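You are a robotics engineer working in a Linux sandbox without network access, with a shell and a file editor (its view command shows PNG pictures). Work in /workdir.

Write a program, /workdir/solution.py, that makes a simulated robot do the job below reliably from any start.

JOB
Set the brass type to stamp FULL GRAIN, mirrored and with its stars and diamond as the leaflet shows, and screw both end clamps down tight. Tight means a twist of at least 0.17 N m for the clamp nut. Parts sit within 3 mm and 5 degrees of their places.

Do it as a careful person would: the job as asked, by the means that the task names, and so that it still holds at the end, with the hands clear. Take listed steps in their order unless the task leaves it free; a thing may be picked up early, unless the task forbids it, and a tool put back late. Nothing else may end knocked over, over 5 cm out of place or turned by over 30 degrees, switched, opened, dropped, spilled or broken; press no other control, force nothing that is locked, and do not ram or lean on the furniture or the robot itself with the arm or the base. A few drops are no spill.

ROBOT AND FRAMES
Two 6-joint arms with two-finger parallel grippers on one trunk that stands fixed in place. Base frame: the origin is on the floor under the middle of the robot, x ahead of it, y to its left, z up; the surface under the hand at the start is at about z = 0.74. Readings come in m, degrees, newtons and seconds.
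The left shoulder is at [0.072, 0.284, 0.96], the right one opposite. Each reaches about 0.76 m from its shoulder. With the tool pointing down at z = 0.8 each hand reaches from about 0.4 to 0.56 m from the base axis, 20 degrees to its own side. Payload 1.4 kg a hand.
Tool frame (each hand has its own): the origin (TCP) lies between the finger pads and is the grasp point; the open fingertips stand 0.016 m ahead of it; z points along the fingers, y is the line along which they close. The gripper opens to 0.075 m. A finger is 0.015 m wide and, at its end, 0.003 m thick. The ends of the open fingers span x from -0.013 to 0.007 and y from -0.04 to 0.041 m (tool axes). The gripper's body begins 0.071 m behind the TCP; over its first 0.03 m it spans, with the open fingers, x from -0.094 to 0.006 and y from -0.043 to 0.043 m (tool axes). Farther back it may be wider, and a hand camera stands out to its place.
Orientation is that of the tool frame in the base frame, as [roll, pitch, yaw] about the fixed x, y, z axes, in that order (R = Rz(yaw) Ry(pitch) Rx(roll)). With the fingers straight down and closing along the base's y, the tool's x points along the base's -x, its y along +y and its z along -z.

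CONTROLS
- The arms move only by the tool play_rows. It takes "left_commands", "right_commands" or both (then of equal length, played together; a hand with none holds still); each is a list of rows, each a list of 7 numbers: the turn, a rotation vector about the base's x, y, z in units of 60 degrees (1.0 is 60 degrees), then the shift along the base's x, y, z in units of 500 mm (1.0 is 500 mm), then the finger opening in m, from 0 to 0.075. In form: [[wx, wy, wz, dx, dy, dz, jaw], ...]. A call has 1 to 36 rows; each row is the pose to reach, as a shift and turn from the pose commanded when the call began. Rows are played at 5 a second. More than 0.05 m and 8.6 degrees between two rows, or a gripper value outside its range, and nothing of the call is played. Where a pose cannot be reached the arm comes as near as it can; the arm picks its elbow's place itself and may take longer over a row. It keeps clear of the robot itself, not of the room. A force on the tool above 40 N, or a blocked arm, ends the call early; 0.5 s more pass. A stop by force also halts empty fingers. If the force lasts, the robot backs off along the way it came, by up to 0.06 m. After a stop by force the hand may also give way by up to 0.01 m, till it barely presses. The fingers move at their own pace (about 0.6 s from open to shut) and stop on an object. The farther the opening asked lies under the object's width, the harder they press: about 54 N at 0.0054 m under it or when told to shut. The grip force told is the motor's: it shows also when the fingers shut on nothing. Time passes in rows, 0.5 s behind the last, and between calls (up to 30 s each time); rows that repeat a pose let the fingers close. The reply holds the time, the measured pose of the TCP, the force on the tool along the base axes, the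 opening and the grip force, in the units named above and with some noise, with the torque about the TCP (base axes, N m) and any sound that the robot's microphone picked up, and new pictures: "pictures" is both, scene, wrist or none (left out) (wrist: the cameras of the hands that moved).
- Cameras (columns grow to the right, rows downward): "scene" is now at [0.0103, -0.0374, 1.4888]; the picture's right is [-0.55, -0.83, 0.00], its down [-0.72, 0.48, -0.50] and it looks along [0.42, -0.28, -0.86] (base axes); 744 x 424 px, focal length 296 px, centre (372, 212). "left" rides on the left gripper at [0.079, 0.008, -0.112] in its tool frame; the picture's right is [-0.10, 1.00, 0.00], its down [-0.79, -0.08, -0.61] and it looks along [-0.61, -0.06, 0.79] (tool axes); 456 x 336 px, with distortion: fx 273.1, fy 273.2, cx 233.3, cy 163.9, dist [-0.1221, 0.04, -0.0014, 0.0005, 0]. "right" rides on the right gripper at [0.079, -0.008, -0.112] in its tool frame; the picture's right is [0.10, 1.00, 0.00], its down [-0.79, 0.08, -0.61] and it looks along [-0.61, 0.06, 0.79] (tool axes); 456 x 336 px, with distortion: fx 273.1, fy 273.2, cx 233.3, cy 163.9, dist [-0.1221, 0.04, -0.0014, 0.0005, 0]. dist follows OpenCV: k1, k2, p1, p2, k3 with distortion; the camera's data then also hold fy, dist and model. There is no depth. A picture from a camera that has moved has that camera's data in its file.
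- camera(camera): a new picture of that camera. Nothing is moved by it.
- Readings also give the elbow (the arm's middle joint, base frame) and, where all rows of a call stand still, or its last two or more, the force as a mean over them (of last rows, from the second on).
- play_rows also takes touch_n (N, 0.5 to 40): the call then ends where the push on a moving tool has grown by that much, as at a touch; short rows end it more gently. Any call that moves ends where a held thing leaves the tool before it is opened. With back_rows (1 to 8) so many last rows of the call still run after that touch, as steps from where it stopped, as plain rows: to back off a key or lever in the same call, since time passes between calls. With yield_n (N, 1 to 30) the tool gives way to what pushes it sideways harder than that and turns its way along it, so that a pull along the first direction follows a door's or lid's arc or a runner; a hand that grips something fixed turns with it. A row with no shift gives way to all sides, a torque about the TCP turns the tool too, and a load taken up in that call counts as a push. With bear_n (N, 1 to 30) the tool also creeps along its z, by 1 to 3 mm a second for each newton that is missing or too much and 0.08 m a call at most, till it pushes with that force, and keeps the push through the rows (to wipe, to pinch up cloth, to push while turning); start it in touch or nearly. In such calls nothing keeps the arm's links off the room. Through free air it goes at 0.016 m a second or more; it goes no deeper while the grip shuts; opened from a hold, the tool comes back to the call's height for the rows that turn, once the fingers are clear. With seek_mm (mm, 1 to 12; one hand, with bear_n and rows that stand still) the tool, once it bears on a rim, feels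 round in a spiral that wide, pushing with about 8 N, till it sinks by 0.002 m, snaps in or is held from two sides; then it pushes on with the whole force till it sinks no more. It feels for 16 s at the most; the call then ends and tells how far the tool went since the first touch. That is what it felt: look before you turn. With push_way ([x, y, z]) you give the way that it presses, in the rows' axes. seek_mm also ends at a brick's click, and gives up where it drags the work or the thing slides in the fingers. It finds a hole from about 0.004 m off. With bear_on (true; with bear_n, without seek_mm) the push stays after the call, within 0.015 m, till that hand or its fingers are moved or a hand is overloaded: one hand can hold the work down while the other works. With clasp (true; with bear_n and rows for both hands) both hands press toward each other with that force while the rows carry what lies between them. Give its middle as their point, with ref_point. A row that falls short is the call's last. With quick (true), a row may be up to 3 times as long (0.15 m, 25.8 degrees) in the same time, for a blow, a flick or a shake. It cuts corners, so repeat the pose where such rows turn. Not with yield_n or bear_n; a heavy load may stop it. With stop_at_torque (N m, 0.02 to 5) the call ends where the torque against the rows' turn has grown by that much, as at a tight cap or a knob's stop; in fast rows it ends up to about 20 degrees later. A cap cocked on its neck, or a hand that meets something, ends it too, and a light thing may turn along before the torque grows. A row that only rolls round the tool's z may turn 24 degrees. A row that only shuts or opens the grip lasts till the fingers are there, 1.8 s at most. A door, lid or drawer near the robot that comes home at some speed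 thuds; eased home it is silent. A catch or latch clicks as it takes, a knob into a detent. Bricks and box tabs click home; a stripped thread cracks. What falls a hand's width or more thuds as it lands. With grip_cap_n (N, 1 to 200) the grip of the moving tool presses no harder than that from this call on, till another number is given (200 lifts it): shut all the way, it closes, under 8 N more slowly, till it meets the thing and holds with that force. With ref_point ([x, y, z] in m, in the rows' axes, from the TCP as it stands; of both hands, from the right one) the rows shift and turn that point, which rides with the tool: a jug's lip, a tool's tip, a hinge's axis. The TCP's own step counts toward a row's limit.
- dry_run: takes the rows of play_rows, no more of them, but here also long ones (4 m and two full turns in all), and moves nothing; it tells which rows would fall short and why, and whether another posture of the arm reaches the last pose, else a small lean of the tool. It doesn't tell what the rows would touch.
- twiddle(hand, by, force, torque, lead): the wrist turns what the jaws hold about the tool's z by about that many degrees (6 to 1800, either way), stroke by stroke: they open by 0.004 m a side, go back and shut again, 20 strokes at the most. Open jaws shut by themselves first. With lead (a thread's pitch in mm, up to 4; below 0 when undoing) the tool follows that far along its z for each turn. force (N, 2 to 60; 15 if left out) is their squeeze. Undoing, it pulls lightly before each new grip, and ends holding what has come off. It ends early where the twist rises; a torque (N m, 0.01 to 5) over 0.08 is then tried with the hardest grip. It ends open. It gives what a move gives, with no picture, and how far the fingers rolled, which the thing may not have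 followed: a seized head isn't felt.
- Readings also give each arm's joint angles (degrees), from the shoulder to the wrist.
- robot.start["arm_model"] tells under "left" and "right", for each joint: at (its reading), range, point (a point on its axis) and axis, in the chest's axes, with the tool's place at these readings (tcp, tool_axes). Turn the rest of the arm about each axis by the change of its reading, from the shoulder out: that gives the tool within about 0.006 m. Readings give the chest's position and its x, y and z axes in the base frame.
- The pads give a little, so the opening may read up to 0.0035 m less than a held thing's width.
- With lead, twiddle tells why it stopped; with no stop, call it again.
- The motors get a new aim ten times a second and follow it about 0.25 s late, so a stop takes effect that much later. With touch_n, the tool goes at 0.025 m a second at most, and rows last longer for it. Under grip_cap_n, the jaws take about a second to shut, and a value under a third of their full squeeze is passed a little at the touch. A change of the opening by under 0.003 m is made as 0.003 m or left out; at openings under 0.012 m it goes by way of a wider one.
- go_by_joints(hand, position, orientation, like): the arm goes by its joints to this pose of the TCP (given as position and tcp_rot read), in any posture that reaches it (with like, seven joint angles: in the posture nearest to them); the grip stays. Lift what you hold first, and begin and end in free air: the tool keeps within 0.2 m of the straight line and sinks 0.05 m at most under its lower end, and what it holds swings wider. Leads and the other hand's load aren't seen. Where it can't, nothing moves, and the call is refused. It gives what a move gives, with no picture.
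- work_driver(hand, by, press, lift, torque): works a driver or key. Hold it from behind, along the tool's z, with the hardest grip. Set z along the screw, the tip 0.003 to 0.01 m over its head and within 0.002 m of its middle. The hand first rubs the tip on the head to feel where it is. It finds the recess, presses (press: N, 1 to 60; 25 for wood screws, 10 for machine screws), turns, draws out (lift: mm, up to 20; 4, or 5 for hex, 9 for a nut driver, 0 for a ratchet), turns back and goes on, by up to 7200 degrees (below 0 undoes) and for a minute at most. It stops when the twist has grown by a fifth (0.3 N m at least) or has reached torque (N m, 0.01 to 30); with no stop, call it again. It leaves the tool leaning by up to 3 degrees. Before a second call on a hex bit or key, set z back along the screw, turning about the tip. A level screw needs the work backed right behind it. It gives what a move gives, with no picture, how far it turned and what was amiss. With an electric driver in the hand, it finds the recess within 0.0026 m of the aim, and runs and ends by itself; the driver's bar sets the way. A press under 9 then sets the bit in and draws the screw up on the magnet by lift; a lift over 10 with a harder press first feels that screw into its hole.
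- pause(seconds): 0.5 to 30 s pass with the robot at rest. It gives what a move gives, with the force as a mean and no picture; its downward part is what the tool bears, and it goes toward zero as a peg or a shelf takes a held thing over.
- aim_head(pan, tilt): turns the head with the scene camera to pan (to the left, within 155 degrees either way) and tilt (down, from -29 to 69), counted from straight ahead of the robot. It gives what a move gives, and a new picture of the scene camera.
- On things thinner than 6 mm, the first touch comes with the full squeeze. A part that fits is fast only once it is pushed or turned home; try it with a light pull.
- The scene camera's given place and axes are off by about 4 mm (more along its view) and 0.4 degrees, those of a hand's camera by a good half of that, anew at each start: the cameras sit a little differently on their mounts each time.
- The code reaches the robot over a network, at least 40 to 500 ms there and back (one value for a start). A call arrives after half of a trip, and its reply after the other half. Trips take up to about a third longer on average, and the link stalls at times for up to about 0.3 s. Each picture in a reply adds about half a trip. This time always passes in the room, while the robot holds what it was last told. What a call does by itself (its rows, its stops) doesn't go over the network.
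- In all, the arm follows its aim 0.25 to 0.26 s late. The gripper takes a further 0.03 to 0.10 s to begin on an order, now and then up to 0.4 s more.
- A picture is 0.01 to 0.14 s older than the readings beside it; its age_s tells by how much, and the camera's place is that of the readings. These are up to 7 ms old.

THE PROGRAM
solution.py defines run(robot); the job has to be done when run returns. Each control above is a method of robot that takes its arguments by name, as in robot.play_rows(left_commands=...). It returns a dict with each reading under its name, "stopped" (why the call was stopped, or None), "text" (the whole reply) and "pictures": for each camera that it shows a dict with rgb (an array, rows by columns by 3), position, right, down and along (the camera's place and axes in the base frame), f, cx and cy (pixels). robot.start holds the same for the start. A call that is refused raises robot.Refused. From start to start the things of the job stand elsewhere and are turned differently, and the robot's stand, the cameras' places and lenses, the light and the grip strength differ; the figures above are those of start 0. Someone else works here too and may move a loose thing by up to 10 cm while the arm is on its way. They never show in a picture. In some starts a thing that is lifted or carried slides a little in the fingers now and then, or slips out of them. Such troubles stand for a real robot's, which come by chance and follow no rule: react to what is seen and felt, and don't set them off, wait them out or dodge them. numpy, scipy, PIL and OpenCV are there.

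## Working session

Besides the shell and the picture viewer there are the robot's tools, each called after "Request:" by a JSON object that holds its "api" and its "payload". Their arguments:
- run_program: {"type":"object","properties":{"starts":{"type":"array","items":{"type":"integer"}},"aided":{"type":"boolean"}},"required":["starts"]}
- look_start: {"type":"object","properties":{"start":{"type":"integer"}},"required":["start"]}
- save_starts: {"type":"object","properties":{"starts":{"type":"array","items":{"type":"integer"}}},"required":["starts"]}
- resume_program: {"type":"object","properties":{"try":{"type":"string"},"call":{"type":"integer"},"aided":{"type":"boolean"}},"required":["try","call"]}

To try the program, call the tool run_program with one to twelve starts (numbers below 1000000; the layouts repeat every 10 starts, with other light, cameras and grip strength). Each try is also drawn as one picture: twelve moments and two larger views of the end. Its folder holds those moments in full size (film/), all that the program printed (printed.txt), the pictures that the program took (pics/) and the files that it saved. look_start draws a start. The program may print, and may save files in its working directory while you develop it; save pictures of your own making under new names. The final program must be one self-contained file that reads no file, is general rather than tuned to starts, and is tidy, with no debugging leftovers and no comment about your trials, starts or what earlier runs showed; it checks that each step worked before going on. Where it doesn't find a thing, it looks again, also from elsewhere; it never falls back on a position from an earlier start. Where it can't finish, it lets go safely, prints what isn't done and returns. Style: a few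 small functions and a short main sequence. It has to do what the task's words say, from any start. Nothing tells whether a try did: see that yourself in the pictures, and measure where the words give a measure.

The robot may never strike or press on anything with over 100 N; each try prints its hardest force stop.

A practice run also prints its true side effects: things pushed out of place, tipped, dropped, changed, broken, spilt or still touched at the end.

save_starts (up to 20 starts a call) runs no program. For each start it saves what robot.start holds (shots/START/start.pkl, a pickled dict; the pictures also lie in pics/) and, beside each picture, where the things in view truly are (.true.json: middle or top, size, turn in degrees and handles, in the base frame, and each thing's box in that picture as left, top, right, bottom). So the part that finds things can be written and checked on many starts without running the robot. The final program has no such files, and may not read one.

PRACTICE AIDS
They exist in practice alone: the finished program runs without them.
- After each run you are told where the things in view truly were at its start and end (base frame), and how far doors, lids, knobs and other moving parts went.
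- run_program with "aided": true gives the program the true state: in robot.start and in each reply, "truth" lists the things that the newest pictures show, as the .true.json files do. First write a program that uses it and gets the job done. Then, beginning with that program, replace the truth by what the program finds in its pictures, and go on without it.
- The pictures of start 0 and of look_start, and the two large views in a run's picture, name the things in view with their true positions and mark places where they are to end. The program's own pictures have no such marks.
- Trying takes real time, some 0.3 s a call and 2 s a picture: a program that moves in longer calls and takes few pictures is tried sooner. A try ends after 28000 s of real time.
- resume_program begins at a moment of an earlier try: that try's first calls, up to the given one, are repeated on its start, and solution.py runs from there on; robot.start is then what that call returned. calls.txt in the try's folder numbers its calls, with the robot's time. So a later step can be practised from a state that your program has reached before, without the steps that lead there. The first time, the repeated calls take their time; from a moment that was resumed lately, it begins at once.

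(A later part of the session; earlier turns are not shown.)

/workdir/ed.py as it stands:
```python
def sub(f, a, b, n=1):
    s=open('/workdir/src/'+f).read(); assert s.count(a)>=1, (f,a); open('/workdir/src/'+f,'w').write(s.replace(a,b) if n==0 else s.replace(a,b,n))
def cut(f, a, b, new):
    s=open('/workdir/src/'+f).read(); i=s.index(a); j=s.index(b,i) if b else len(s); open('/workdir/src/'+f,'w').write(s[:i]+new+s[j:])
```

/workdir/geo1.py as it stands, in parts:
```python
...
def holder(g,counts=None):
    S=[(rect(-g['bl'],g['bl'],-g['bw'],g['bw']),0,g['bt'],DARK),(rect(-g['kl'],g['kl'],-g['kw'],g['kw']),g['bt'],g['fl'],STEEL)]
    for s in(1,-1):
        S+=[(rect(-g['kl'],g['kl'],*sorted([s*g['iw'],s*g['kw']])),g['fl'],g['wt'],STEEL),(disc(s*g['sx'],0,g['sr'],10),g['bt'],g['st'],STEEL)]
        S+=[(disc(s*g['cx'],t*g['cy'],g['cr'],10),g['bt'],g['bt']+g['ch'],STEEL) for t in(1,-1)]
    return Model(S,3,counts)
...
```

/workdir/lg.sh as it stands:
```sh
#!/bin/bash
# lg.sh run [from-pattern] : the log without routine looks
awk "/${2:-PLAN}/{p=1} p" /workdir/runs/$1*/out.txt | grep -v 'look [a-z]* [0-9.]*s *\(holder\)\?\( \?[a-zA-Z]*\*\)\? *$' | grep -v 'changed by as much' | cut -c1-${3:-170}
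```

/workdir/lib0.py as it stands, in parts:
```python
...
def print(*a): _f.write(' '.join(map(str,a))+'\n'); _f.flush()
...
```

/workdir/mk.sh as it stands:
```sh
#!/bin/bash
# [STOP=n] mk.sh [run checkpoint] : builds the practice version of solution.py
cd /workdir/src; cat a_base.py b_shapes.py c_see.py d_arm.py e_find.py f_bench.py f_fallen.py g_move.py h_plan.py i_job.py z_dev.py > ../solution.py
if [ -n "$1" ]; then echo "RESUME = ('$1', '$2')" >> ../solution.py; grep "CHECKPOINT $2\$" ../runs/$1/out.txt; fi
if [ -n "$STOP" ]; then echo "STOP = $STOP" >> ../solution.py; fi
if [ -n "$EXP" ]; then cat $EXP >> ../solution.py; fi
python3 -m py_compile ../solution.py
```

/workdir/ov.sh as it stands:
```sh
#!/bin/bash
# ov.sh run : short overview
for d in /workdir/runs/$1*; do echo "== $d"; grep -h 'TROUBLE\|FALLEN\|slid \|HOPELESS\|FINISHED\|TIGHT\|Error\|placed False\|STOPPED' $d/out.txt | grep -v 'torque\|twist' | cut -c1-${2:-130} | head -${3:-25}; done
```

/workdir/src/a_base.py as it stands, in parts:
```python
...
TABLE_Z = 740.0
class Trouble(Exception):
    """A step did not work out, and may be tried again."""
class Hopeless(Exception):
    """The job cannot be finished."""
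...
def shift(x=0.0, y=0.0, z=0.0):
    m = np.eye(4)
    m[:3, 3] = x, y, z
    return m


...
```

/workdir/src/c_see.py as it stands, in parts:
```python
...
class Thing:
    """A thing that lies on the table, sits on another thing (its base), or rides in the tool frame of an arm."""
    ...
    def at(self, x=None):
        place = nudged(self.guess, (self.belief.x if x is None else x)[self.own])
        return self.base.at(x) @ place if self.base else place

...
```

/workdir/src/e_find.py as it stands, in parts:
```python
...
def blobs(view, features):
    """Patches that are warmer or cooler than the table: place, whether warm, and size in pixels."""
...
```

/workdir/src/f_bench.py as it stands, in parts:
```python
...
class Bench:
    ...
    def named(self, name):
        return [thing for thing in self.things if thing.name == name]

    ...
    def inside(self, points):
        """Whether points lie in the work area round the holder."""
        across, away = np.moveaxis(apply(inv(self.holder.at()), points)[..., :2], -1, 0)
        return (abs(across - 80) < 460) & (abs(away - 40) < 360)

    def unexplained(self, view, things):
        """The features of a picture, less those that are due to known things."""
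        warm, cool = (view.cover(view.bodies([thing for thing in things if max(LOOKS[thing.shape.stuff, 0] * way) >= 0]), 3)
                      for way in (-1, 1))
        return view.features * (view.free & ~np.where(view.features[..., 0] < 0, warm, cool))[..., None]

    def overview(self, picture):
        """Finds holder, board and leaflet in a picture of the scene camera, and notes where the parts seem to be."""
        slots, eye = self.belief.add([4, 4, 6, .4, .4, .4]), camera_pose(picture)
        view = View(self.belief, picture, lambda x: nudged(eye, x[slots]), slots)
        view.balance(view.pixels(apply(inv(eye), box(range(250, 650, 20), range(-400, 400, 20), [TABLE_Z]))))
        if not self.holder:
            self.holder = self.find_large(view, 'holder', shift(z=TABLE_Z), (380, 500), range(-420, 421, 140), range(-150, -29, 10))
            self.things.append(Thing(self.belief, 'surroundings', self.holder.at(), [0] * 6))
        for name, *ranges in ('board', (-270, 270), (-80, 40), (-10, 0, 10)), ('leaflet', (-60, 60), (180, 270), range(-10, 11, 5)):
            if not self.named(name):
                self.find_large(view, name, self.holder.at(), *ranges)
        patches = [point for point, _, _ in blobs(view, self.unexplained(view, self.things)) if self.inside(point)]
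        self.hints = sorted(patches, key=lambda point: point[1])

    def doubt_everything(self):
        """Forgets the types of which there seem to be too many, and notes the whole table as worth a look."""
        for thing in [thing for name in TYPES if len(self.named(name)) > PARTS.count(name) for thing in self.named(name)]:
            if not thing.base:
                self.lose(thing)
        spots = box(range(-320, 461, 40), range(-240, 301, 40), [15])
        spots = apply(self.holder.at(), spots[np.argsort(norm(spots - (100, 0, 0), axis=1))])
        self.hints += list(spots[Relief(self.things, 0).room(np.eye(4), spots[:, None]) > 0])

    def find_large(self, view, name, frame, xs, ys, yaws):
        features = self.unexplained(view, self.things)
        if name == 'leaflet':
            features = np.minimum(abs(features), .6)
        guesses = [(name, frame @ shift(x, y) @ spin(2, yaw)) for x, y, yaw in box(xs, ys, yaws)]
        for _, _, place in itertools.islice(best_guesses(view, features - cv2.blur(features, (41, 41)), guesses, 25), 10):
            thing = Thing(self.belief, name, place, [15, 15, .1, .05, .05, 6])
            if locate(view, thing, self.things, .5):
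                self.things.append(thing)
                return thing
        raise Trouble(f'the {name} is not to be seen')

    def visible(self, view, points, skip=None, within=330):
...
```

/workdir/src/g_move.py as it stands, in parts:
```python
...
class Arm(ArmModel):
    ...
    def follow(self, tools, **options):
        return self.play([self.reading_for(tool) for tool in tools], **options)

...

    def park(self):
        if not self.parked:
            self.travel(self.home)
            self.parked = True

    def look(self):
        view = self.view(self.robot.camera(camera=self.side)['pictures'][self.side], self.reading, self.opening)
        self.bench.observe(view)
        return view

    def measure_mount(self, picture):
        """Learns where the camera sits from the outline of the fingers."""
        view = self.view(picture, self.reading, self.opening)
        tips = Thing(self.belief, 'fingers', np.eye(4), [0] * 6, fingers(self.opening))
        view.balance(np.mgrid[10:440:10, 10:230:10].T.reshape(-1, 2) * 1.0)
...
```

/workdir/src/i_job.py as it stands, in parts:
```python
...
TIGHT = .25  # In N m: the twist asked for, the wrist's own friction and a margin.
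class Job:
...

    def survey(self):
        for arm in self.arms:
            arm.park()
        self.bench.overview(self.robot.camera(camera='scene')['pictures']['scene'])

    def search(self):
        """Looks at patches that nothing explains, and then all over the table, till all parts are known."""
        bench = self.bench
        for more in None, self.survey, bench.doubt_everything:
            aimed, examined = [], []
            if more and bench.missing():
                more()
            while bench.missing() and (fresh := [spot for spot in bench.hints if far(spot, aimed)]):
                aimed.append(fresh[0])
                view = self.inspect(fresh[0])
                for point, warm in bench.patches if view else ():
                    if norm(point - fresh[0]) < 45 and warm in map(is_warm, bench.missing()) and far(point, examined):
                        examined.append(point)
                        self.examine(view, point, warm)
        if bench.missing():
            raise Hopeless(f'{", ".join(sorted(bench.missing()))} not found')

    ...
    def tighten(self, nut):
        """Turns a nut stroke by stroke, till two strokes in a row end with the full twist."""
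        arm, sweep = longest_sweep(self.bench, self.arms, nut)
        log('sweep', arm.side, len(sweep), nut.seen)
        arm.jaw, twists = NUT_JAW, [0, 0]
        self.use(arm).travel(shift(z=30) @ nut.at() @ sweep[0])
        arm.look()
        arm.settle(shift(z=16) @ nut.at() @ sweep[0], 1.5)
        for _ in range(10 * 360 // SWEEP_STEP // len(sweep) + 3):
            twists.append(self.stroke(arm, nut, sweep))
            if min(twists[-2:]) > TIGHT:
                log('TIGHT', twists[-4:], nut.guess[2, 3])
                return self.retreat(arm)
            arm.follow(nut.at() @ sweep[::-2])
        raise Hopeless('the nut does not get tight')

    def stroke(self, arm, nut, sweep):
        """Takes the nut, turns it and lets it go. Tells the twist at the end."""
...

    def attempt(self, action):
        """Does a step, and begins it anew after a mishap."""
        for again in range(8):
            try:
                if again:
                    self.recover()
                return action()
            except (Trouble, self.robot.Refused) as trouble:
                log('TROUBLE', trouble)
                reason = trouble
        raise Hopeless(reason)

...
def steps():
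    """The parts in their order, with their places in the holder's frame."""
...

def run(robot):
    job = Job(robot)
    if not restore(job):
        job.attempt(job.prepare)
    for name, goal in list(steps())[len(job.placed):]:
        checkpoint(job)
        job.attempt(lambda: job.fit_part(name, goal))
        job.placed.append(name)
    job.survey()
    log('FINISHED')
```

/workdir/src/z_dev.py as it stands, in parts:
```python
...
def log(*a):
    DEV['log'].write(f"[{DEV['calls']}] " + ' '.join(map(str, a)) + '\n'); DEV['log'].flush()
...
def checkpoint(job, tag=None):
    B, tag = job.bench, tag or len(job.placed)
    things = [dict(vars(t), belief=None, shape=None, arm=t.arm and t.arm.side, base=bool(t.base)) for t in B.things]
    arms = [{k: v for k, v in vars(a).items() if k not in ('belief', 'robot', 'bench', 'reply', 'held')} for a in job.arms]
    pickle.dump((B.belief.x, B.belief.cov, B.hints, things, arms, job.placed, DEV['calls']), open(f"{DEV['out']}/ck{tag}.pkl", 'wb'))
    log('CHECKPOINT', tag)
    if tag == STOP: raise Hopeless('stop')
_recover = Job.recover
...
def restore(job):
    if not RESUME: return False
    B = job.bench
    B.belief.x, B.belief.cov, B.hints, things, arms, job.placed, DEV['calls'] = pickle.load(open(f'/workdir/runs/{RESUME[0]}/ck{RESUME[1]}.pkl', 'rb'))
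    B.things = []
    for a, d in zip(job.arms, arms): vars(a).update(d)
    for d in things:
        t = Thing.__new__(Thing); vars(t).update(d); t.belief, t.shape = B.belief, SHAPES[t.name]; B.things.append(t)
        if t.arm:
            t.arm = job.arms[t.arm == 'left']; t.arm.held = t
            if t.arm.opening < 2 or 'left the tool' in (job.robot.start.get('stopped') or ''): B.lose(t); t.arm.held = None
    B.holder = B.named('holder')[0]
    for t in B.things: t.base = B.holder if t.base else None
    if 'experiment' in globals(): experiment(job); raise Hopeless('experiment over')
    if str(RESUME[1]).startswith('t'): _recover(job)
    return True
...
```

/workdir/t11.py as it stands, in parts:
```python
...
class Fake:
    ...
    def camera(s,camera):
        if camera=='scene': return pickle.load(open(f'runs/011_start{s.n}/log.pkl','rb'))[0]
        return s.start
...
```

View /workdir/runs/037_start3/film.png

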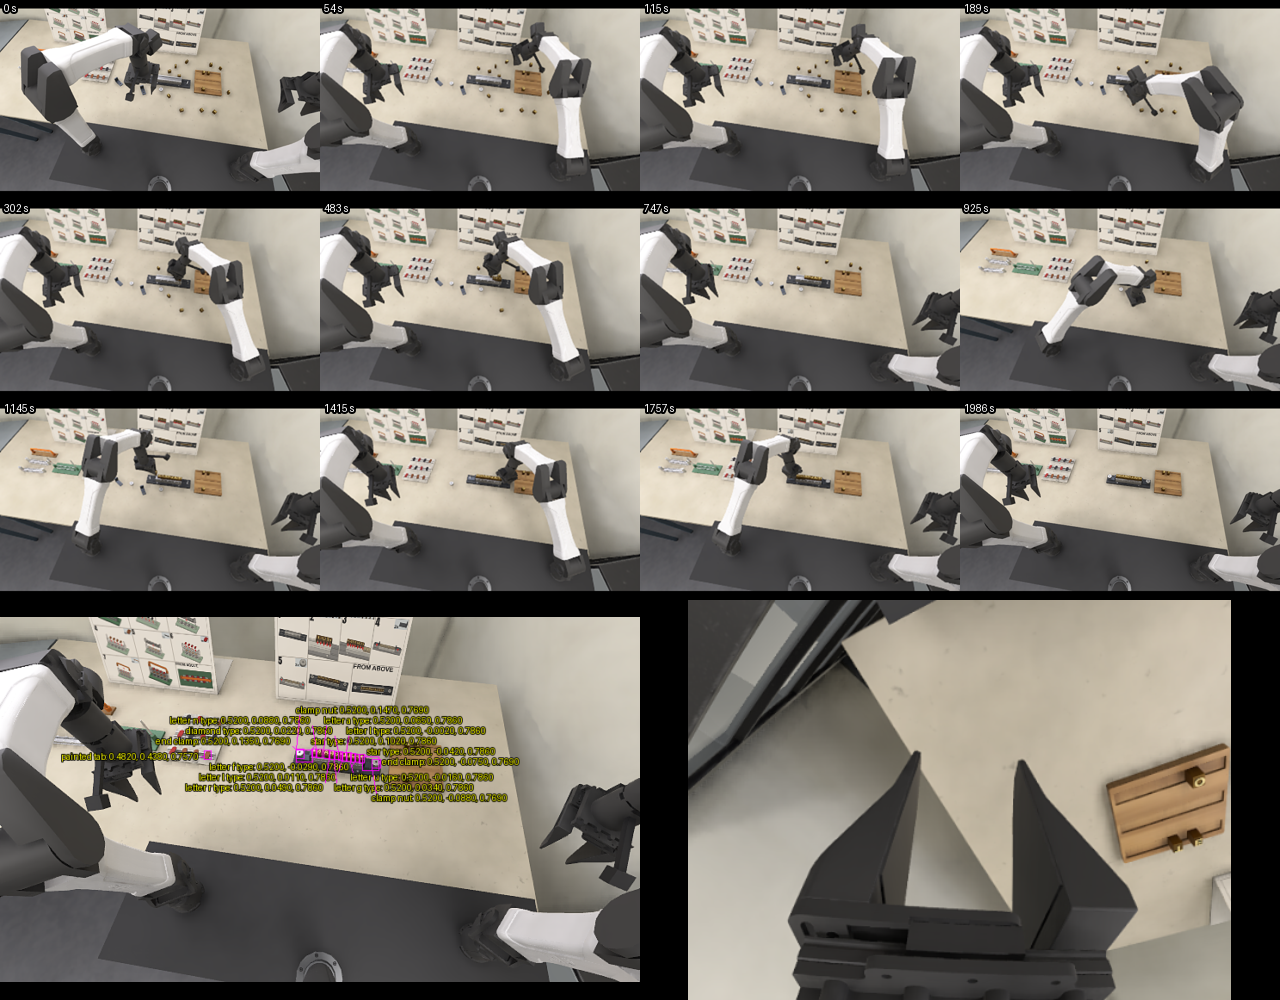

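```bash
cd /workdir && python3 - <<'E'
from ed import *
sub('i_job.py',"""            twists.append(self.stroke(arm, nut, sweep))
""","""            twists.append(self.stroke(arm, nut, sweep[:7] if twists[-1] > TIGHT else sweep))
""")
sub('i_job.py',"""            arm.follow(nut.at() @ sweep[::-2])
""","""            arm.follow(nut.at() @ sweep[6 if twists[-2] > TIGHT else None::-2])
""")
cut('i_job.py',"    def survey(self):","    def search(self):",'''    def park(self):
        for arm in self.arms:
            arm.park()

    def survey(self):
        """Takes in the table with the scene camera, and turns the head if it doesn't find what it needs."""
        self.park()
        for pan in None, -20, 10, -45, 35:
            reply = self.robot.camera(camera='scene') if pan is None else self.robot.aim_head(pan=pan, tilt=55)
            if self.bench.overview(reply['pictures']['scene']):
                return
        raise Trouble('the holder, the board or the leaflet is not to be seen')

''')
cut('f_bench.py',"        if not self.holder:\n","    def doubt_everything",'''        if not self.holder:
            self.holder = self.find_large(view, 'holder', shift(z=TABLE_Z), (380, 500), range(-420, 421, 140), range(-150, -29, 10))
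            if not self.holder:
                return False
            self.things.append(Thing(self.belief, 'surroundings', self.holder.at(), [0] * 6))
        for name, *ranges in ('board', (-270, 270), (-80, 40), (-10, 0, 10)), ('leaflet', (-60, 60), (180, 270), range(-10, 11, 5)):
            if not self.named(name) and not self.find_large(view, name, self.holder.at(), *ranges):
                return False
        patches = [point for point, _, _ in blobs(view, self.unexplained(view, self.things)) if self.inside(point)]
        self.hints = sorted(patches, key=lambda point: point[1])
        return True

''')
sub('f_bench.py',"""                return thing
        raise Trouble(f'the {name} is not to be seen')
""","""                return thing
""")
sub('f_bench.py','''"""Finds holder, board and leaflet in a picture of the scene camera, and notes where the parts seem to be."""''','''"""Tells whether the scene camera shows holder, board and leaflet, and notes where the parts seem to be."""''')
cut('i_job.py',"def run(robot):",None,'''def run(robot):
    job, todo = Job(robot), list(steps())
    try:
        if not restore(job):
            job.attempt(job.prepare)
        del todo[:len(job.placed)]
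        while todo:
            checkpoint(job)
            job.attempt(job.fit_part, *todo[0])
            job.placed.append(todo[0][0])
            del todo[0]
        log('FINISHED')
    except Hopeless as reason:
        log('HOPELESS', reason)
        print(f'Not set in the holder: {", ".join(name for name, _ in todo)}; {reason}.')
    try:
        job.attempt(job.recover)
        job.attempt(job.park)
    except Hopeless as reason:
        print(f'The hands are not parked: {reason}.')
''')
sub('i_job.py',"def attempt(self, action):","def attempt(self, action, *arguments):")
sub('i_job.py',"return action()","return action(*arguments)")
sub('z_dev.py',"    if tag == STOP: raise Hopeless('stop')","    if tag == STOP: raise KeyError('stop')")
sub('z_dev.py',"raise Hopeless('experiment over')","raise KeyError('experiment over')")
E
./mk.sh; sed -n '/def tighten/,/def stroke/p' src/i_job.py
```

```text
    def tighten(self, nut):
        """Turns a nut stroke by stroke, till two strokes in a row end with the full twist."""
        arm, sweep = longest_sweep(self.bench, self.arms, nut)
        log('sweep', arm.side, len(sweep), nut.seen)
        arm.jaw, twists = NUT_JAW, [0, 0]
        self.use(arm).travel(shift(z=30) @ nut.at() @ sweep[0])
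        arm.look()
        arm.settle(shift(z=16) @ nut.at() @ sweep[0], 1.5)
        for _ in range(10 * 360 // SWEEP_STEP // len(sweep) + 3):
            twists.append(self.stroke(arm, nut, sweep[:7] if twists[-1] > TIGHT else sweep))
            if min(twists[-2:]) > TIGHT:
                log('TIGHT', twists[-4:], nut.guess[2, 3])
                return self.retreat(arm)
            arm.follow(nut.at() @ sweep[6 if twists[-2] > TIGHT else None::-2])
        raise Hopeless('the nut does not get tight')

    def stroke(self, arm, nut, sweep):
```

```bash
cd /workdir && python3 - <<'E'
from ed import *
sub('i_job.py',"""            twists.append(self.stroke(arm, nut, sweep[:7] if twists[-1] > TIGHT else sweep))
""","""            way = sweep[:7] if twists[-1] > TIGHT else sweep
            twists.append(self.stroke(arm, nut, way))
""")
sub('i_job.py',"sweep[6 if twists[-2] > TIGHT else None::-2]","way[::-2]")
E
./mk.sh
```

```text
(no output)
```

Request:
{"api": "run_program", "payload": {"starts": [24,25,26,28], "aided": true}}

```text
start 24: the program ran to its end; ended at 447 s after 251 calls; force stops 0; side effects: none; picture: runs/038_start24/film.png
truly, at the start (base frame, m): star type middle [0.085, -0.542, 0.752], turned 28.0 degrees; letter u type middle [0.354, -0.408, 0.752], turned -67.0 degrees; letter l type middle [0.354, -0.194, 0.752], turned -22.0 degrees; letter l type middle [0.243, -0.213, 0.752], turned 112.0 degrees; diamond type middle [0.359, -0.516, 0.752], turned 163.0 degrees; letter g type middle [0.428, -0.475, 0.752], turned 60.0 degrees; letter r type middle [0.564, -0.356, 0.752], turned -86.0 degrees; letter a type middle [0.284, -0.299, 0.752], turned -139.0 degrees; letter i type middle [0.231, -0.33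, 0.752], turned 40.0 degrees; star type middle [0.223, -0.166, 0.752], turned 174.0 degrees; end clamp middle [0.656, -0.111, 0.757], turned 43.0 degrees; end clamp middle [0.445, -0.354, 0.757], turned -3.0 degrees; clamp nut middle [0.5, -0.294, 0.751], turned -175.0 degrees; clamp nut middle [0.51, -0.098, 0.751], turned 47.0 degrees; letter e type middle [0.28, -0.485, 0.761], turned -133.0 degrees; letter t type middle [0.259, -0.508, 0.761], turned -133.0 degrees
truly, at the end (base frame, m): star type middle [0.085, -0.542, 0.752], turned 28.0 degrees; letter f type middle [0.215, -0.695, 0.752], turned -15.0 degrees; letter u type middle [0.354, -0.408, 0.752], turned -67.0 degrees; letter l type middle [0.354, -0.194, 0.752], turned -22.0 degrees; letter l type middle [0.243, -0.213, 0.752], turned 112.0 degrees; diamond type middle [0.359, -0.516, 0.752], turned 163.0 degrees; letter g type middle [0.428, -0.475, 0.752], turned 60.0 degrees; letter r type middle [0.564, -0.356, 0.752], turned -86.0 degrees; letter a type middle [0.284, -0.299, 0.752], turned -139.0 degrees; letter i type middle [0.231, -0.33, 0.752], turned 40.0 degrees; letter n type middle [0.143, -0.543, 0.752], turned -17.0 degrees; star type middle [0.223, -0.166, 0.752], turned 174.0 degrees; end clamp middle [0.656, -0.111, 0.757], turned 43.0 degrees; end clamp middle [0.445, -0.354, 0.757], turned -3.0 degrees; clamp nut middle [0.5, -0.294, 0.751], turned -175.0 degrees; clamp nut middle [0.51, -0.098, 0.751], turned 47.0 degrees
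Not set in the holder: star, F, U, L, L, diamond, G, R, A, I, N, star, clamp, clamp, nut, nut; diamond not found.

start 25: the program ran to its end; ended at 959 s after 472 calls; force stops 0; side effects: none; picture: runs/038_start25/film.png
truly, at the start (base frame, m): star type middle [0.73, -0.314, 0.752], turned 74.0 degrees; letter f type middle [0.618, -0.285, 0.752], turned -20.0 degrees; letter u type middle [0.27, -0.109, 0.752], turned 11.0 degrees; letter l type middle [0.354, -0.109, 0.752], turned 88.0 degrees; letter l type middle [0.544, -0.336, 0.752], turned -155.0 degrees; diamond type middle [0.389, -0.007, 0.752], turned 54.0 degrees; letter g type middle [0.547, 0.012, 0.752], turned -124.0 degrees; letter r type middle [0.619, 0.003, 0.752], turned 175.0 degrees; letter a type middle [0.4, -0.073, 0.752], turned -89.0 degrees; letter i type middle [0.364, -0.229, 0.752], turned 123.0 degrees; letter n type middle [0.374, -0.281, 0.752], turned 146.0 degrees; star type middle [0.623, -0.237, 0.752], turned 78.0 degrees; end clamp middle [0.463, 0.262, 0.757], turned 162.0 degrees; end clamp middle [0.591, 0.08, 0.757], turned -66.0 degrees; clamp nut middle [0.393, 0.079, 0.751], turned -24.0 degrees; clamp nut middle [0.318, -0.032, 0.751], turned 54.0 degrees
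truly, at the end (base frame, m): star type middle [0.47, -0.042, 0.786], turned 90.0 degrees; letter f type middle [0.47, -0.03, 0.786], turned -90.0 degrees; letter u type middle [0.47, -0.016, 0.786], turned -90.0 degrees; letter l type middle [0.47, 0.01, 0.786], turned -90.0 degrees; letter l type middle [0.47, -0.003, 0.786], turned -90.0 degrees; diamond type middle [0.47, 0.021, 0.786], turned 89.0 degrees; letter g type middle [0.47, 0.033, 0.786], turned -91.0 degrees; letter r type middle [0.47, 0.049, 0.786], turned -91.0 degrees; letter a type middle [0.47, 0.065, 0.786], turned -91.0 degrees; letter i type middle [0.47, 0.077, 0.786], turned 90.0 degrees; letter n type middle [0.47, 0.088, 0.786], turned -90.0 degrees; star type middle [0.623, -0.237, 0.752], turned 78.0 degrees; end clamp middle [0.463, 0.262, 0.757], turned 162.0 degrees; end clamp middle [0.591, 0.08, 0.757], turned -66.0 degrees; clamp nut middle [0.393, 0.079, 0.751], turned -24.0 degrees; clamp nut middle [0.305, 0.025, 0.751], turned 53.0 degrees
Not set in the holder: star, clamp, clamp, nut, nut; there is no clear way.
The hands are not parked: there is no clear way.

start 26: the program ran to its end; ended at 2440 s after 1003 calls; force stops 1, the hardest at 40 N; side effects: none; picture: runs/038_start26/film.png
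truly, at the start (base frame, m): star type middle [0.617, 0.022, 0.752], turned 5.0 degrees; letter f type middle [0.567, -0.009, 0.752], turned 24.0 degrees; letter u type middle [0.617, -0.244, 0.752], turned 112.0 degrees; letter l type middle [0.541, 0.095, 0.752], turned 119.0 degrees; letter l type middle [0.389, 0.083, 0.752], turned 138.0 degrees; diamond type middle [0.532, 0.18, 0.752], turned 112.0 degrees; letter g type middle [0.386, -0.067, 0.752], turned -100.0 degrees; letter r type middle [0.624, -0.141, 0.752], turned -31.0 degrees; letter a type middle [0.512, -0.093, 0.752], turned -153.0 degrees; letter i type middle [0.72, -0.213, 0.752], turned -80.0 degrees; letter n type middle [0.25, -0.223, 0.752], turned -4.0 degrees; star type middle [0.366, -0.349, 0.752], turned 36.0 degrees; end clamp middle [0.369, 0.194, 0.757], turned -89.0 degrees; end clamp middle [0.625, -0.043, 0.757], turned 97.0 degrees; clamp nut middle [0.379, -0.018, 0.751], turned 162.0 degrees; clamp nut middle [0.522, 0.237, 0.751], turned 141.0 degrees
truly, at the end (base frame, m): star type middle [0.47, 0.103, 0.786], turned -87.0 degrees; letter f type middle [0.47, -0.03, 0.786], turned -90.0 degrees; letter u type middle [0.47, -0.017, 0.786], turned -90.0 degrees; letter l type middle [0.47, -0.003, 0.786], turned -90.0 degrees; letter l type middle [0.47, 0.01, 0.786], turned -90.0 degrees; diamond type middle [0.47, 0.021, 0.786], turned 90.0 degrees; letter g type middle [0.47, 0.033, 0.786], turned -90.0 degrees; letter r type middle [0.47, 0.048, 0.786], turned -90.0 degrees; letter a type middle [0.47, 0.064, 0.786], turned -90.0 degrees; letter i type middle [0.47, 0.076, 0.786], turned -90.0 degrees; letter n type middle [0.47, 0.087, 0.786], turned -90.0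 degrees; star type middle [0.47, -0.043, 0.786], turned 90.0 degrees; end clamp middle [0.47, 0.135, 0.769], turned 90.0 degrees; end clamp middle [0.47, -0.075, 0.769], turned -91.0 degrees; clamp nut middle [0.47, -0.088, 0.769], turned 60.0 degrees; clamp nut middle [0.47, 0.148, 0.769], turned -168.0 degrees

start 28: the program ran to its end; ended at 585 s after 277 calls; force stops 0; side effects: none; picture: runs/038_start28/film.png
truly, at the start (base frame, m): star type middle [0.644, -0.081, 0.752], turned -28.0 degrees; letter f type middle [0.389, -0.01, 0.752], turned 156.0 degrees; letter u type middle [0.534, -0.035, 0.752], turned 103.0 degrees; letter l type middle [0.566, 0.192, 0.752], turned 153.0 degrees; letter l type middle [0.73, -0.244, 0.752], turned 118.0 degrees; diamond type middle [0.374, -0.223, 0.752], turned 24.0 degrees; letter g type middle [0.565, 0.009, 0.752], turned 46.0 degrees; letter r type middle [0.512, -0.39, 0.752], turned 53.0 degrees; letter a type middle [0.67, -0.124, 0.752], turned -3.0 degrees; letter i type middle [0.378, -0.356, 0.752], turned -178.0 degrees; letter n type middle [0.584, -0.324, 0.752], turned -143.0 degrees; star type middle [0.339, -0.111, 0.752], turned -118.0 degrees; end clamp middle [0.365, -0.053, 0.757], turned 10.0 degrees; end clamp middle [0.57, 0.082, 0.757], turned 68.0 degrees; clamp nut middle [0.628, 0.078, 0.751], turned -68.0 degrees; clamp nut middle [0.395, 0.052, 0.751], turned -172.0 degrees
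truly, at the end (base frame, m): star type middle [0.47, -0.04, 0.786], turned -89.0 degrees; letter f type middle [0.47, -0.027, 0.786], turned -89.0 degrees; letter u type middle [0.47, -0.014, 0.786], turned -89.0 degrees; letter l type middle [0.47, 0.0, 0.786], turned -89.0 degrees; letter l type middle [0.73, -0.244, 0.752], turned 118.0 degrees; diamond type middle [0.374, -0.223, 0.752], turned 24.0 degrees; letter g type middle [0.565, 0.009, 0.752], turned 46.0 degrees; letter a type middle [0.67, -0.124, 0.752], turned -3.0 degrees; letter i type middle [0.378, -0.356, 0.752], turned -178.0 degrees; letter n type middle [0.584, -0.324, 0.752], turned -143.0 degrees; star type middle [0.339, -0.111, 0.752], turned -118.0 degrees; end clamp middle [0.365, -0.053, 0.757], turned 10.0 degrees; end clamp middle [0.57, 0.082, 0.757], turned 68.0 degrees; clamp nut middle [0.628, 0.078, 0.751], turned -68.0 degrees; clamp nut middle [0.395, 0.052, 0.751], turned -172.0 degrees; letter t type middle [0.562, -0.215, 0.761], turned -90.0 degrees
Not set in the holder: L, diamond, G, R, A, I, N, star, clamp, clamp, nut, nut; there is no clear way.
The hands are not parked: there is no clear way.
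```

```bash
cd /workdir && ./ov.sh 038
```

```text
== /workdir/runs/038_start24
[246] HOPELESS diamond not found
== /workdir/runs/038_start25
[427] TROUBLE the star is not where it was
[430] TROUBLE there is no clear way
[433] TROUBLE there is no clear way
[436] TROUBLE there is no clear way
[439] TROUBLE there is no clear way
[442] TROUBLE there is no clear way
[445] TROUBLE there is no clear way
[448] TROUBLE there is no clear way
[448] HOPELESS there is no clear way
[451] TROUBLE there is no clear way
[454] TROUBLE there is no clear way
[457] TROUBLE there is no clear way
[460] TROUBLE there is no clear way
[463] TROUBLE there is no clear way
[466] TROUBLE there is no clear way
[469] TROUBLE there is no clear way
[472] TROUBLE there is no clear way
== /workdir/runs/038_start26
[74] FALLEN I 0.96215916 [ 717.7  -214.65  740.  ] [0. 0. 1.] -80.37652737098175
[450] TROUBLE the I is not where it was
[466] FALLEN I 0.88438344 [ 716.97 -213.22  740.  ] [0. 0. 1.] 101.17818276541439
[482]   STOPPED play_rows stopped in row 22 (right hand): the held thing left the tool; the commanded pose is now the measured one
[482] TROUBLE the part slipped out of the fingers
[501] FALLEN I 0.85957533 [ 253.61 -471.95  744.  ] [-1.  0.  0.] 152.6816807889586
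[852] TIGHT [0.05, -0.03, 0.34, 0.4] 18.0
[960]   STOPPED play_rows stopped in row 19 (left hand): the held thing left the tool; the commanded pose is now the measured one
[962]   STOPPED play_rows stopped in row 10 (left hand): the force on the tool passed its limit at 40 N (the readings are from aft
[973] TROUBLE the fingers missed the nut
[996] TIGHT [0, 0, 0.39, 0.33] 18.0
[999] FINISHED
== /workdir/runs/038_start28
[224] TROUBLE no hand can move the L
[235] TROUBLE there is no clear way
[238] TROUBLE no hand can move the L
[241] TROUBLE no hand can move the L
[244] TROUBLE there is no clear way
[247] TROUBLE there is no clear way
[250] TROUBLE there is no clear way
[253] TROUBLE there is no clear way
[253] HOPELESS there is no clear way
[256] TROUBLE there is no clear way
[259] TROUBLE there is no clear way
[262] TROUBLE there is no clear way
[265] TROUBLE there is no clear way
[268] TROUBLE there is no clear way
[271] TROUBLE there is no clear way
[274] TROUBLE there is no clear way
[277] TROUBLE there is no clear way
```

```bash
cd /workdir && ./lg.sh 038_start24 look 200 | cut -c1-200 | head -70
```

```text
[17] CHECKPOINT 0
[20] look right 0.2s board?
[23] look right 1.5s board? +F(-0.7,-3.0,-0.5,y-0,t0/0)
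[26] look right 2.2s board? +N(1.2,-2.5,-0.5,y-1,t0/0)
[28] look right 0.7s board? +star(1.9,-3.0,-0.5,y0,t0/0)
[30] look right 1.4s board?
[34] look right 2.4s holder board? +U(3.2,-0.9,-0.5,y-0,t0/0) +G(3.3,-1.7,-0.5,y-2,t0/0)
[36] look right 0.3s holder board?
[39] look right 1.3s +R(1.1,-1.5,-0.5,y-0,t0/0)
[42] look right 3.0s holder +clamp(3.2,-2.0,-0.0,y-0,t0/0) +nut(3.6,-1.6,-0.0,y-5,t0/0)
[44] look right 3.1s holder +A(3.1,-1.6,-0.5,y-0,t0/0) +L(3.8,-0.9,-0.5,y1,t0/0) +star(3.8,-1.4,-0.5,y0,t0/0)
[46] look right 0.8s holder +I(2.6,-1.2,-0.5,y0,t0/0)
[48] look right 0.9s holder? +L(2.3,-0.9,-0.5,y-0,t0/0)
[50] look right 1.4s holder +clamp(4.6,-0.6,-0.0,y-0,t0/0) +nut(4.0,-0.3,0.0,y-2,t0/0)
[54] look right 0.2s board?
[56] look right 0.3s board?
[58] look right 0.3s board?
[60] look right 0.3s board?
[70] look right 0.5s holder board?
[72] look right 0.3s holder board?
[74] look right 0.5s holder board?
[78] look right 0.3s holder board?
[88] look right 0.3s holder board?
[92] look right 1.0s board?
[94] look right 1.9s holder board?
[100] look right 0.5s holder board?
[124] look right 1.3s board?
[126] look right 0.6s holder board?
[141] look right 0.6s holder board?
[145] look right 0.6s holder board?
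[155] look right 0.6s board?
[161] look right 0.2s board?
[171] look right 0.3s board?
[177] look right 0.6s board?
[184] look right 0.2s board?
[194] look right 0.2s board?
[206] look right 0.3s board?
[216] look right 0.2s board?
[218] look right 0.2s board?
[224] look right 0.2s board?
[226] look right 0.2s board?
[232] look right 0.2s holder?
[246] HOPELESS diamond not found
[246] CHECKPOINT t246
```

```bash
cd /workdir && grep -v 'look [a-z]* [0-9.]*s *\(holder\)\? *$' runs/038_start25/out.txt | awk -F'[][]' '$2>=405 && $2<=436' | cut -c1-170; echo; awk -F'[][]' '$2>=212 && $2<=240' runs/038_start28/out.txt | cut -c1-170; echo;  awk -F'[][]' '$2>=945 && $2<=1000' runs/038_start26/out.txt | cut -c1-190; cat replay.py
```

```text
[409] grip error [0.11 0.04 0.56 0.02 0.07 0.01] opening 19.0 20 0
[411] look left 0.6s holder N*(-0.5,-4.2,0.7,y-0,t0/0)
[411] in hand True [ 0.39 -0.02 -0.76 -0.03 -0.15  0.02]
[414] look left 0.7s holder N*(1.5,-3.7,0.6,y-1,t0/0)
[416] look left 0.7s holder N*(1.2,-3.7,1.0,y-1,t0/0)
[416] align [ 0.9   1.22  3.9  -0.07 -0.39 -0.14]
[418] look left 0.7s holder N*(1.3,-3.0,1.3,y-0,t0/0)
[418] align [-0.78  0.28  0.18 -0.12 -0.15  0.14]
[419] down [-0.35  0.04 -0.27 -0.11 -0.15  0.08] [-2.8, 0.8, 3.1]
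[419] slide [-5.85  0.04 -0.27 -0.11 -0.15  0.08] [-2.8, 0.8, 3.1]
[420] slide [-1.66  0.27  0.23 -0.01 -0.25 -0.08] [0.0, 0.7, 2.5]
[421] slide [ 0.04 -0.42  0.13  0.   -0.25 -0.08] [-3.7, 1.9, 0.0]
[424] placed True [-0.51  0.26  0.08  0.08  0.08  0.81]
[424] CHECKPOINT 11
[424] PLAN star right merit 0.52 width 12 tilt 20 20 [-0.   -3.67 21.03] [  25.   -100.     -0.41   -0.13   -0.04  120.52]
[427] look right 2.9s star?(-2.0,-6.6,-0.5,y-1,t0/0)
[427] TROUBLE the star is not where it was
[427] CHECKPOINT t427
[430] look right 2.0s +star(7.9,-6.2,-0.5,y-2,t0/0)
[430] PLAN star right merit 0.51 width 12 tilt 24 24 [-0.   -2.94 21.26] [  25.   -100.     -0.41   -0.13   -0.04  120.52]
[430] TROUBLE there is no clear way
[430] CHECKPOINT t430
[433] PLAN star right merit 0.51 width 12 tilt 24 24 [-0.   -2.94 21.26] [  25.   -100.     -0.41   -0.13   -0.04  120.52]
[433] TROUBLE there is no clear way
[433] CHECKPOINT t433
[436] PLAN star right merit 0.51 width 12 tilt 24 24 [-0.   -2.94 21.26] [  25.   -100.     -0.41   -0.13   -0.04  120.54]
[436] TROUBLE there is no clear way
[436] CHECKPOINT t436

[213] look right 0.6s holder L*(-0.2,4.5,-0.6,y-0,t0/0)
[215] look right 0.7s holder L*(-0.2,5.0,-0.5,y-1,t0/1)
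[215] align [-0.19  1.56  3.59 -0.09  0.04 -0.09]
[217] look right 0.6s holder L*(0.1,5.0,0.0,y-1,t0/1)
[217] align [ 0.87 -0.18 -0.85 -0.3  -0.13 -0.  ]
[218] down [ 0.41 -0.33 -0.43 -0.1  -0.11  0.06] [1.6, 1.7, 3.7]
[218] slide [-5.09 -0.33 -0.43 -0.1  -0.11  0.06] [1.6, 1.7, 3.7]
[219] slide [-3.31  0.77 -0.39 -0.01  0.29 -0.06] [2.4, 3.6, 4.2]
[220] slide [-3.02  0.85 -0.37 -0.    0.69 -0.06] [2.3, 3.1, 3.2]
[221] slide [-0.06  0.72 -0.02 -0.01  0.69  0.04] [3.5, 2.9, 1.0]
[224] look right 0.8s holder star?(0.1,4.5,-0.2,y-0,t1/0)
[224] placed True [-0.76  0.25  0.09  0.43 -0.16 -0.45]
[224] CHECKPOINT 4
[224] TROUBLE no hand can move the L
[224] CHECKPOINT t224
[227] look right 0.6s holder
[229] look right 0.4s 
[231] look right 0.3s 
[233] look right 0.3s 
[235] look right 0.9s +L(0.0,6.5,-0.5,y0,t0/0)
[235] PLAN L right merit -0.38 width 13 tilt 48 48 [ 0.    3.86 30.27] [  25.   -100.     -0.4    -0.09   -0.05  134.61]
[235] TROUBLE there is no clear way
[235] CHECKPOINT t235
[238] look right 0.3s 
[238] TROUBLE no hand can move the L
[238] CHECKPOINT t238

[946] stroke [0.86 0.44 1.12] [ 0.57  1.18  0.43  0.43 -0.31  0.27] z 19.0 -0.01 False 47.0
[949] look left 0.5s holder
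[953] stroke [-0.59 -0.67 -0.05] [-1.01  0.49  0.14 -0.18 -0.11  1.58] z 18.4 0.17 True 42.1
[956] look left 0.5s holder
[960]   STOPPED play_rows stopped in row 19 (left hand): the held thing left the tool; the commanded pose is now the measured one
[960] stroke [1.23 0.11 0.59] [ 12.85 -13.1   -0.8   -4.86  -0.11  84.79] z 18.0 -0.01 True 8.1
[962]   STOPPED play_rows stopped in row 10 (left hand): the force on the tool passed its limit at 40 N (the readings are from after the stop); the commanded pose is now the measured one
[963] look left 0.5s holder
[973] look left 0.7s holder
[973] TROUBLE the fingers missed the nut
[973] CHECKPOINT t973
[976] look left 0.7s holder
[976] sweep left 29 True
[980] look left 0.4s holder star?(-2.7,-1.6,-0.1,y-3,t1/0)
[983] look left 0.4s holder star?(-2.7,-1.6,-0.1,y-3,t1/0)
[987] stroke [-0.85 -0.29 -0.81] [-0.99  0.25 -0.06 -0.71 -0.27  2.6 ] z 18.0 0.39 True 47.4
[990] look left 0.5s holder star?(-2.8,-1.6,-0.1,y-3,t1/0)
[995] stroke [-0.18  0.7   0.79] [ 0.12 -0.18  1.47  0.27  0.08  2.67] z 18.0 0.33 True 47.5
[996] TIGHT [0, 0, 0.39, 0.33] 18.0
[999] look left 0.5s holder star?(-2.7,-1.6,-0.1,y-3,t1/0)
[999] FINISHED
[999] CHECKPOINT t999
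import sys,pickle,os,types
os.makedirs('/workdir/rp',exist_ok=True); os.system('rm -f /workdir/rp/*')
m=types.ModuleType('S'); sys.modules['S']=m; exec(compile(open('/workdir/solution.py').read(),'/workdir/solution.py','exec'),m.__dict__)
m.DEV['out']='/workdir/rp'
m.run(None,pickle.load(open(f'/workdir/runs/{sys.argv[1]}/calls.pkl','rb'))[:int(sys.argv[2]) if len(sys.argv)>2 else None])
```

```bash
cd /workdir && cat t30.py src/x_nut.py; grep -h 'stroke\|STOPPED' runs/034_start2/out.txt | cut -c1-190 | sed -n '1,32p'; head -30 runs/035_start2/out.txt | cut -c1-200
```

```text
import pickle,sys,numpy as np
calls=pickle.load(open(f'/workdir/runs/{sys.argv[1]}/calls.pkl','rb')); side=sys.argv[2]; a,b,st=map(int,sys.argv[3:6]); n=0
yaw=None
for i,(nm,k,r) in enumerate(calls[a:b],a):
    for t in r.get('truth') or []:
        if t['name']=='clamp nut' and t['centre'][2]>.76 and nm=='camera' and np.hypot(*(np.array(t['centre'][:2])-calls[i-1][2].get(side+'_position',[9,9])[:2]))<.04: yaw=(t['yaw'],t['centre'][2])
    if k.get('stop_at_torque'):
        n+=1
        if n%st==0: print(i,yaw,calls[i-1][2][side+'_joint angles'],r[side+'_joint angles'],r[side+'_ft_torque'],r[side+'_contact_force'],r[side+'_opening'],r[side+'_grasp_force'])
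def experiment(job):
    arm = [a for a in job.arms if not a.parked][0]
    nut = min(job.bench.named('nut'), key=lambda n: norm((n.at() - arm.tool)[:2, 3]))
    nut.guess[2, 3] += 18 - (inv(job.bench.holder.at()) @ nut.at())[2, 3]
    sweep = longest_sweep(job.bench, arm, nut)
    sweep = sweep[2:12] if len(sweep) > 12 else sweep[:-2]
    def yaw(): return [t['yaw'] for t in DEV['last'] if t['name'] == 'clamp nut' and norm(np.multiply(t['centre'], 1000) - nut.at()[:3, 3]) < 40]
    for cap in 20, 28, 28, 36, 36, 45, 200, 200:
        arm.follow(nut.at() @ sweep[arm.nearest(nut.at() @ sweep)::-2])
        arm.look(); y0 = yaw()
        arm.settle(nut.at() @ sweep[0], 1.5, 3)
        arm.grip(0, grip_cap_n=cap)
        t0 = arm.twist
        want = arm.reading_for(nut.at() @ sweep[-1])
        arm.follow(nut.at() @ sweep[[*range(len(sweep)), -1, -1]])
        log('cap', cap, y0, 'force', arm.reply[arm.side + '_grasp_force'], 'twist', t0, arm.twist, 'lag', joints(arm.root, want) - joints(arm.root, arm.reading), arm.reply[arm.side + '_contact_force'], [l for l in arm.reply['text'].split('\n') if 'sound' in l or 'crack' in l])
        arm.grip(NUT_JAW, grip_cap_n=200)
    arm.look(); log('cap end', yaw())
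[620] stroke [ 0.58 -0.02  0.08] [ 0.09  0.45 -0.53  0.31  0.22  0.84] z 23.9 28 0.03 False
[625] stroke [-0.65  0.07  0.07] [ 0.53 -0.35 -0.35  0.29  0.82  0.84] z 23.1 28 0.04 False
[630] stroke [-0.38  0.57 -0.38] [ 0.67  0.1  -0.44 -0.01  0.8   1.03] z 22.5 28 0.02 False
[635] stroke [0.41 0.81 0.06] [0.44 0.01 0.06 0.42 0.32 0.64] z 21.9 28 0.13 False
[641] stroke [ 1.02 -0.28  0.79] [0.55 1.48 0.61 0.62 0.23 0.64] z 21.2 28 0.07 False
[648] stroke [-0.48  0.19 -0.05] [0.09 1.77 0.04 0.24 0.31 0.63] z 20.6 28 0.07 False
[655] stroke [-0.5  -0.07  0.17] [-0.21  1.24 -0.17  0.25 -0.09  0.83] z 19.9 28 0.06 False
[661] stroke [ 0.31 -0.31  0.69] [0.36 1.4  0.11 0.44 0.41 0.83] z 19.3 28 0.01 False
[666] stroke [ 1.32  0.17 -0.17] [ 0.87  0.22 -0.03  0.35  0.41  0.63] z 18.6 28 0.05 False
[671] stroke [-0.47 -0.49 -1.02] [ 0.39 -0.57  0.52 -0.05  0.19  1.22] z 18.0 28 0.15 False
[679] stroke [-0.04 -0.47  0.11] [ 0.05 -0.21 -0.41  0.27 -0.2   0.92] z 17.4 28 0.06 False
[686]   STOPPED play_rows stopped in row 5 (right hand): the torque grew by the amount asked; the commanded pose is now the measured one
[686] stroke [ 0.53 -0.24  0.54] [-0.66  1.43  0.4   0.12  0.27 -2.8 ] z 16.7 2 -0.02 True
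[736] stroke [ 1.29 -0.26  0.56] [-0.2  -1.04  0.37  0.54  0.16  0.77] z 24.0 29 0.04 False
[743] stroke [-0.08  0.43  0.38] [ 0.25  0.7   0.37  0.45 -0.04  0.75] z 23.4 29 0.05 False
[750] stroke [ 0.77 -0.14  1.18] [0.21 0.12 0.56 0.67 0.02 0.65] z 22.7 29 0.04 False
[757] stroke [ 1.17 -0.3   0.8 ] [-0.22  0.05  0.16  0.14 -0.29  0.54] z 22.1 29 0.02 False
[763] stroke [-0.44  0.19 -0.33] [0.45 0.07 0.2  0.32 0.13 0.75] z 21.4 29 0.03 False
[771] stroke [-0.15  0.9   0.29] [-0.74 -0.52 -0.17  0.33  0.27  0.56] z 20.8 29 0.06 False
[779] stroke [-1.57  0.6  -1.38] [ 0.02  0.28 -0.3  -0.22 -0.18  0.24] z 20.1 29 0.02 False
[786] stroke [-0.08 -0.01  0.55] [ 0.29  0.79 -0.26  0.39  0.21  0.55] z 19.5 29 0.04 False
[794] stroke [ 0.83 -0.35  0.18] [-0.01 -0.59 -0.63 -0.04  0.24  0.25] z 18.8 29 -0.02 False
[800] stroke [ 0.22 -0.26  0.37] [-0.22  0.31  0.17  0.41  0.07  1.24] z 18.2 29 0.14 False
[807] stroke [-0.07  0.22  0.13] [-0.22  0.2   0.67  0.12 -0.19  1.53] z 17.6 29 0.14 False
[815] stroke [-1.22  0.29  0.25] [-0.23  0.28  0.25 -0.51  0.07  1.44] z 16.9 29 0.22 False
[822] stroke [-0.8   0.25 -0.7 ] [-0.83 -0.1   0.42 -0.02 -0.17  1.52] z 16.3 29 0.26 False
[829] stroke [-0.62  0.14  0.28] [-0.92 -0.58 -1.13 -0.05  0.19  1.74] z 15.6 29 0.24 False
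[832] look left 0.4s holder nut?(4.2,1.1,0.5,y7,t0/0)
[835] cap 20 [-142.0] force 21.7 twist -0.04 0.19 lag [-0.13  0.02 -0.32  0.77  0.07  1.51] [1.6, -0.7, -0.3] []
[838] look left 0.4s holder nut?(4.2,1.1,0.5,y7,t0/0)
[841] cap 28 [-142.0] force 26.7 twist 0.01 0.27 lag [-0.01 -0.04  0.1   0.11  0.08  1.71] [3.1, -2.2, 1.8] []
[844] look left 0.4s holder nut?(4.2,1.1,0.5,y-7,t0/0)
[847] cap 28 [-143.0] force 26.9 twist 0.0 0.2 lag [-0.01 -0.22  0.27  0.15 -0.01  1.63] [-2.3, 1.1, 0.2] []
[850] look left 0.4s holder nut?(4.2,1.1,0.5,y-7,t0/0)
[852] cap 36 [-143.0] force 31.8 twist -0.04 0.22 lag [ 0.19  0.07 -0.19  0.67 -0.25  2.32] [3.1, -1.2, -0.5] []
[855] look left 0.4s holder nut?(4.2,1.1,0.5,y-7,t0/0)
[858] cap 36 [-143.0] force 33.0 twist -0.03 0.24 lag [-0.02 -0.   -0.01  0.23  0.17  1.87] [2.3, -0.9, 2.7] []
[861] look left 0.4s holder nut?(4.2,1.1,0.4,y-6,t0/0)
[865] cap 45 [-144.0] force 42.9 twist -0.04 0.36 lag [ 0.15  0.06 -0.19  0.79 -0.05  3.04] [0.8, -0.4, -0.4] []
[868] look left 0.4s holder nut?(4.2,1.1,0.4,y-2,t0/0)
[872] cap 200 [-148.0] force 51.4 twist -0.03 0.43 lag [-0.04  0.1  -0.11  0.49  0.32  2.61] [-3.6, 1.0, -0.8] []
[875] look left 0.4s holder nut?(4.2,1.1,0.4,y0,t0/0)
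[878] cap 200 [-150.0] force 51.0 twist -0.02 0.38 lag [ 0.08  0.3  -0.5   0.83  0.05  2.59] [1.9, -2.4, 2.3] []
[880] look left 0.4s holder nut?(4.2,1.1,0.4,y1,t0/0)
[880] cap end [-151.0]
[880] HOPELESS experiment over
```

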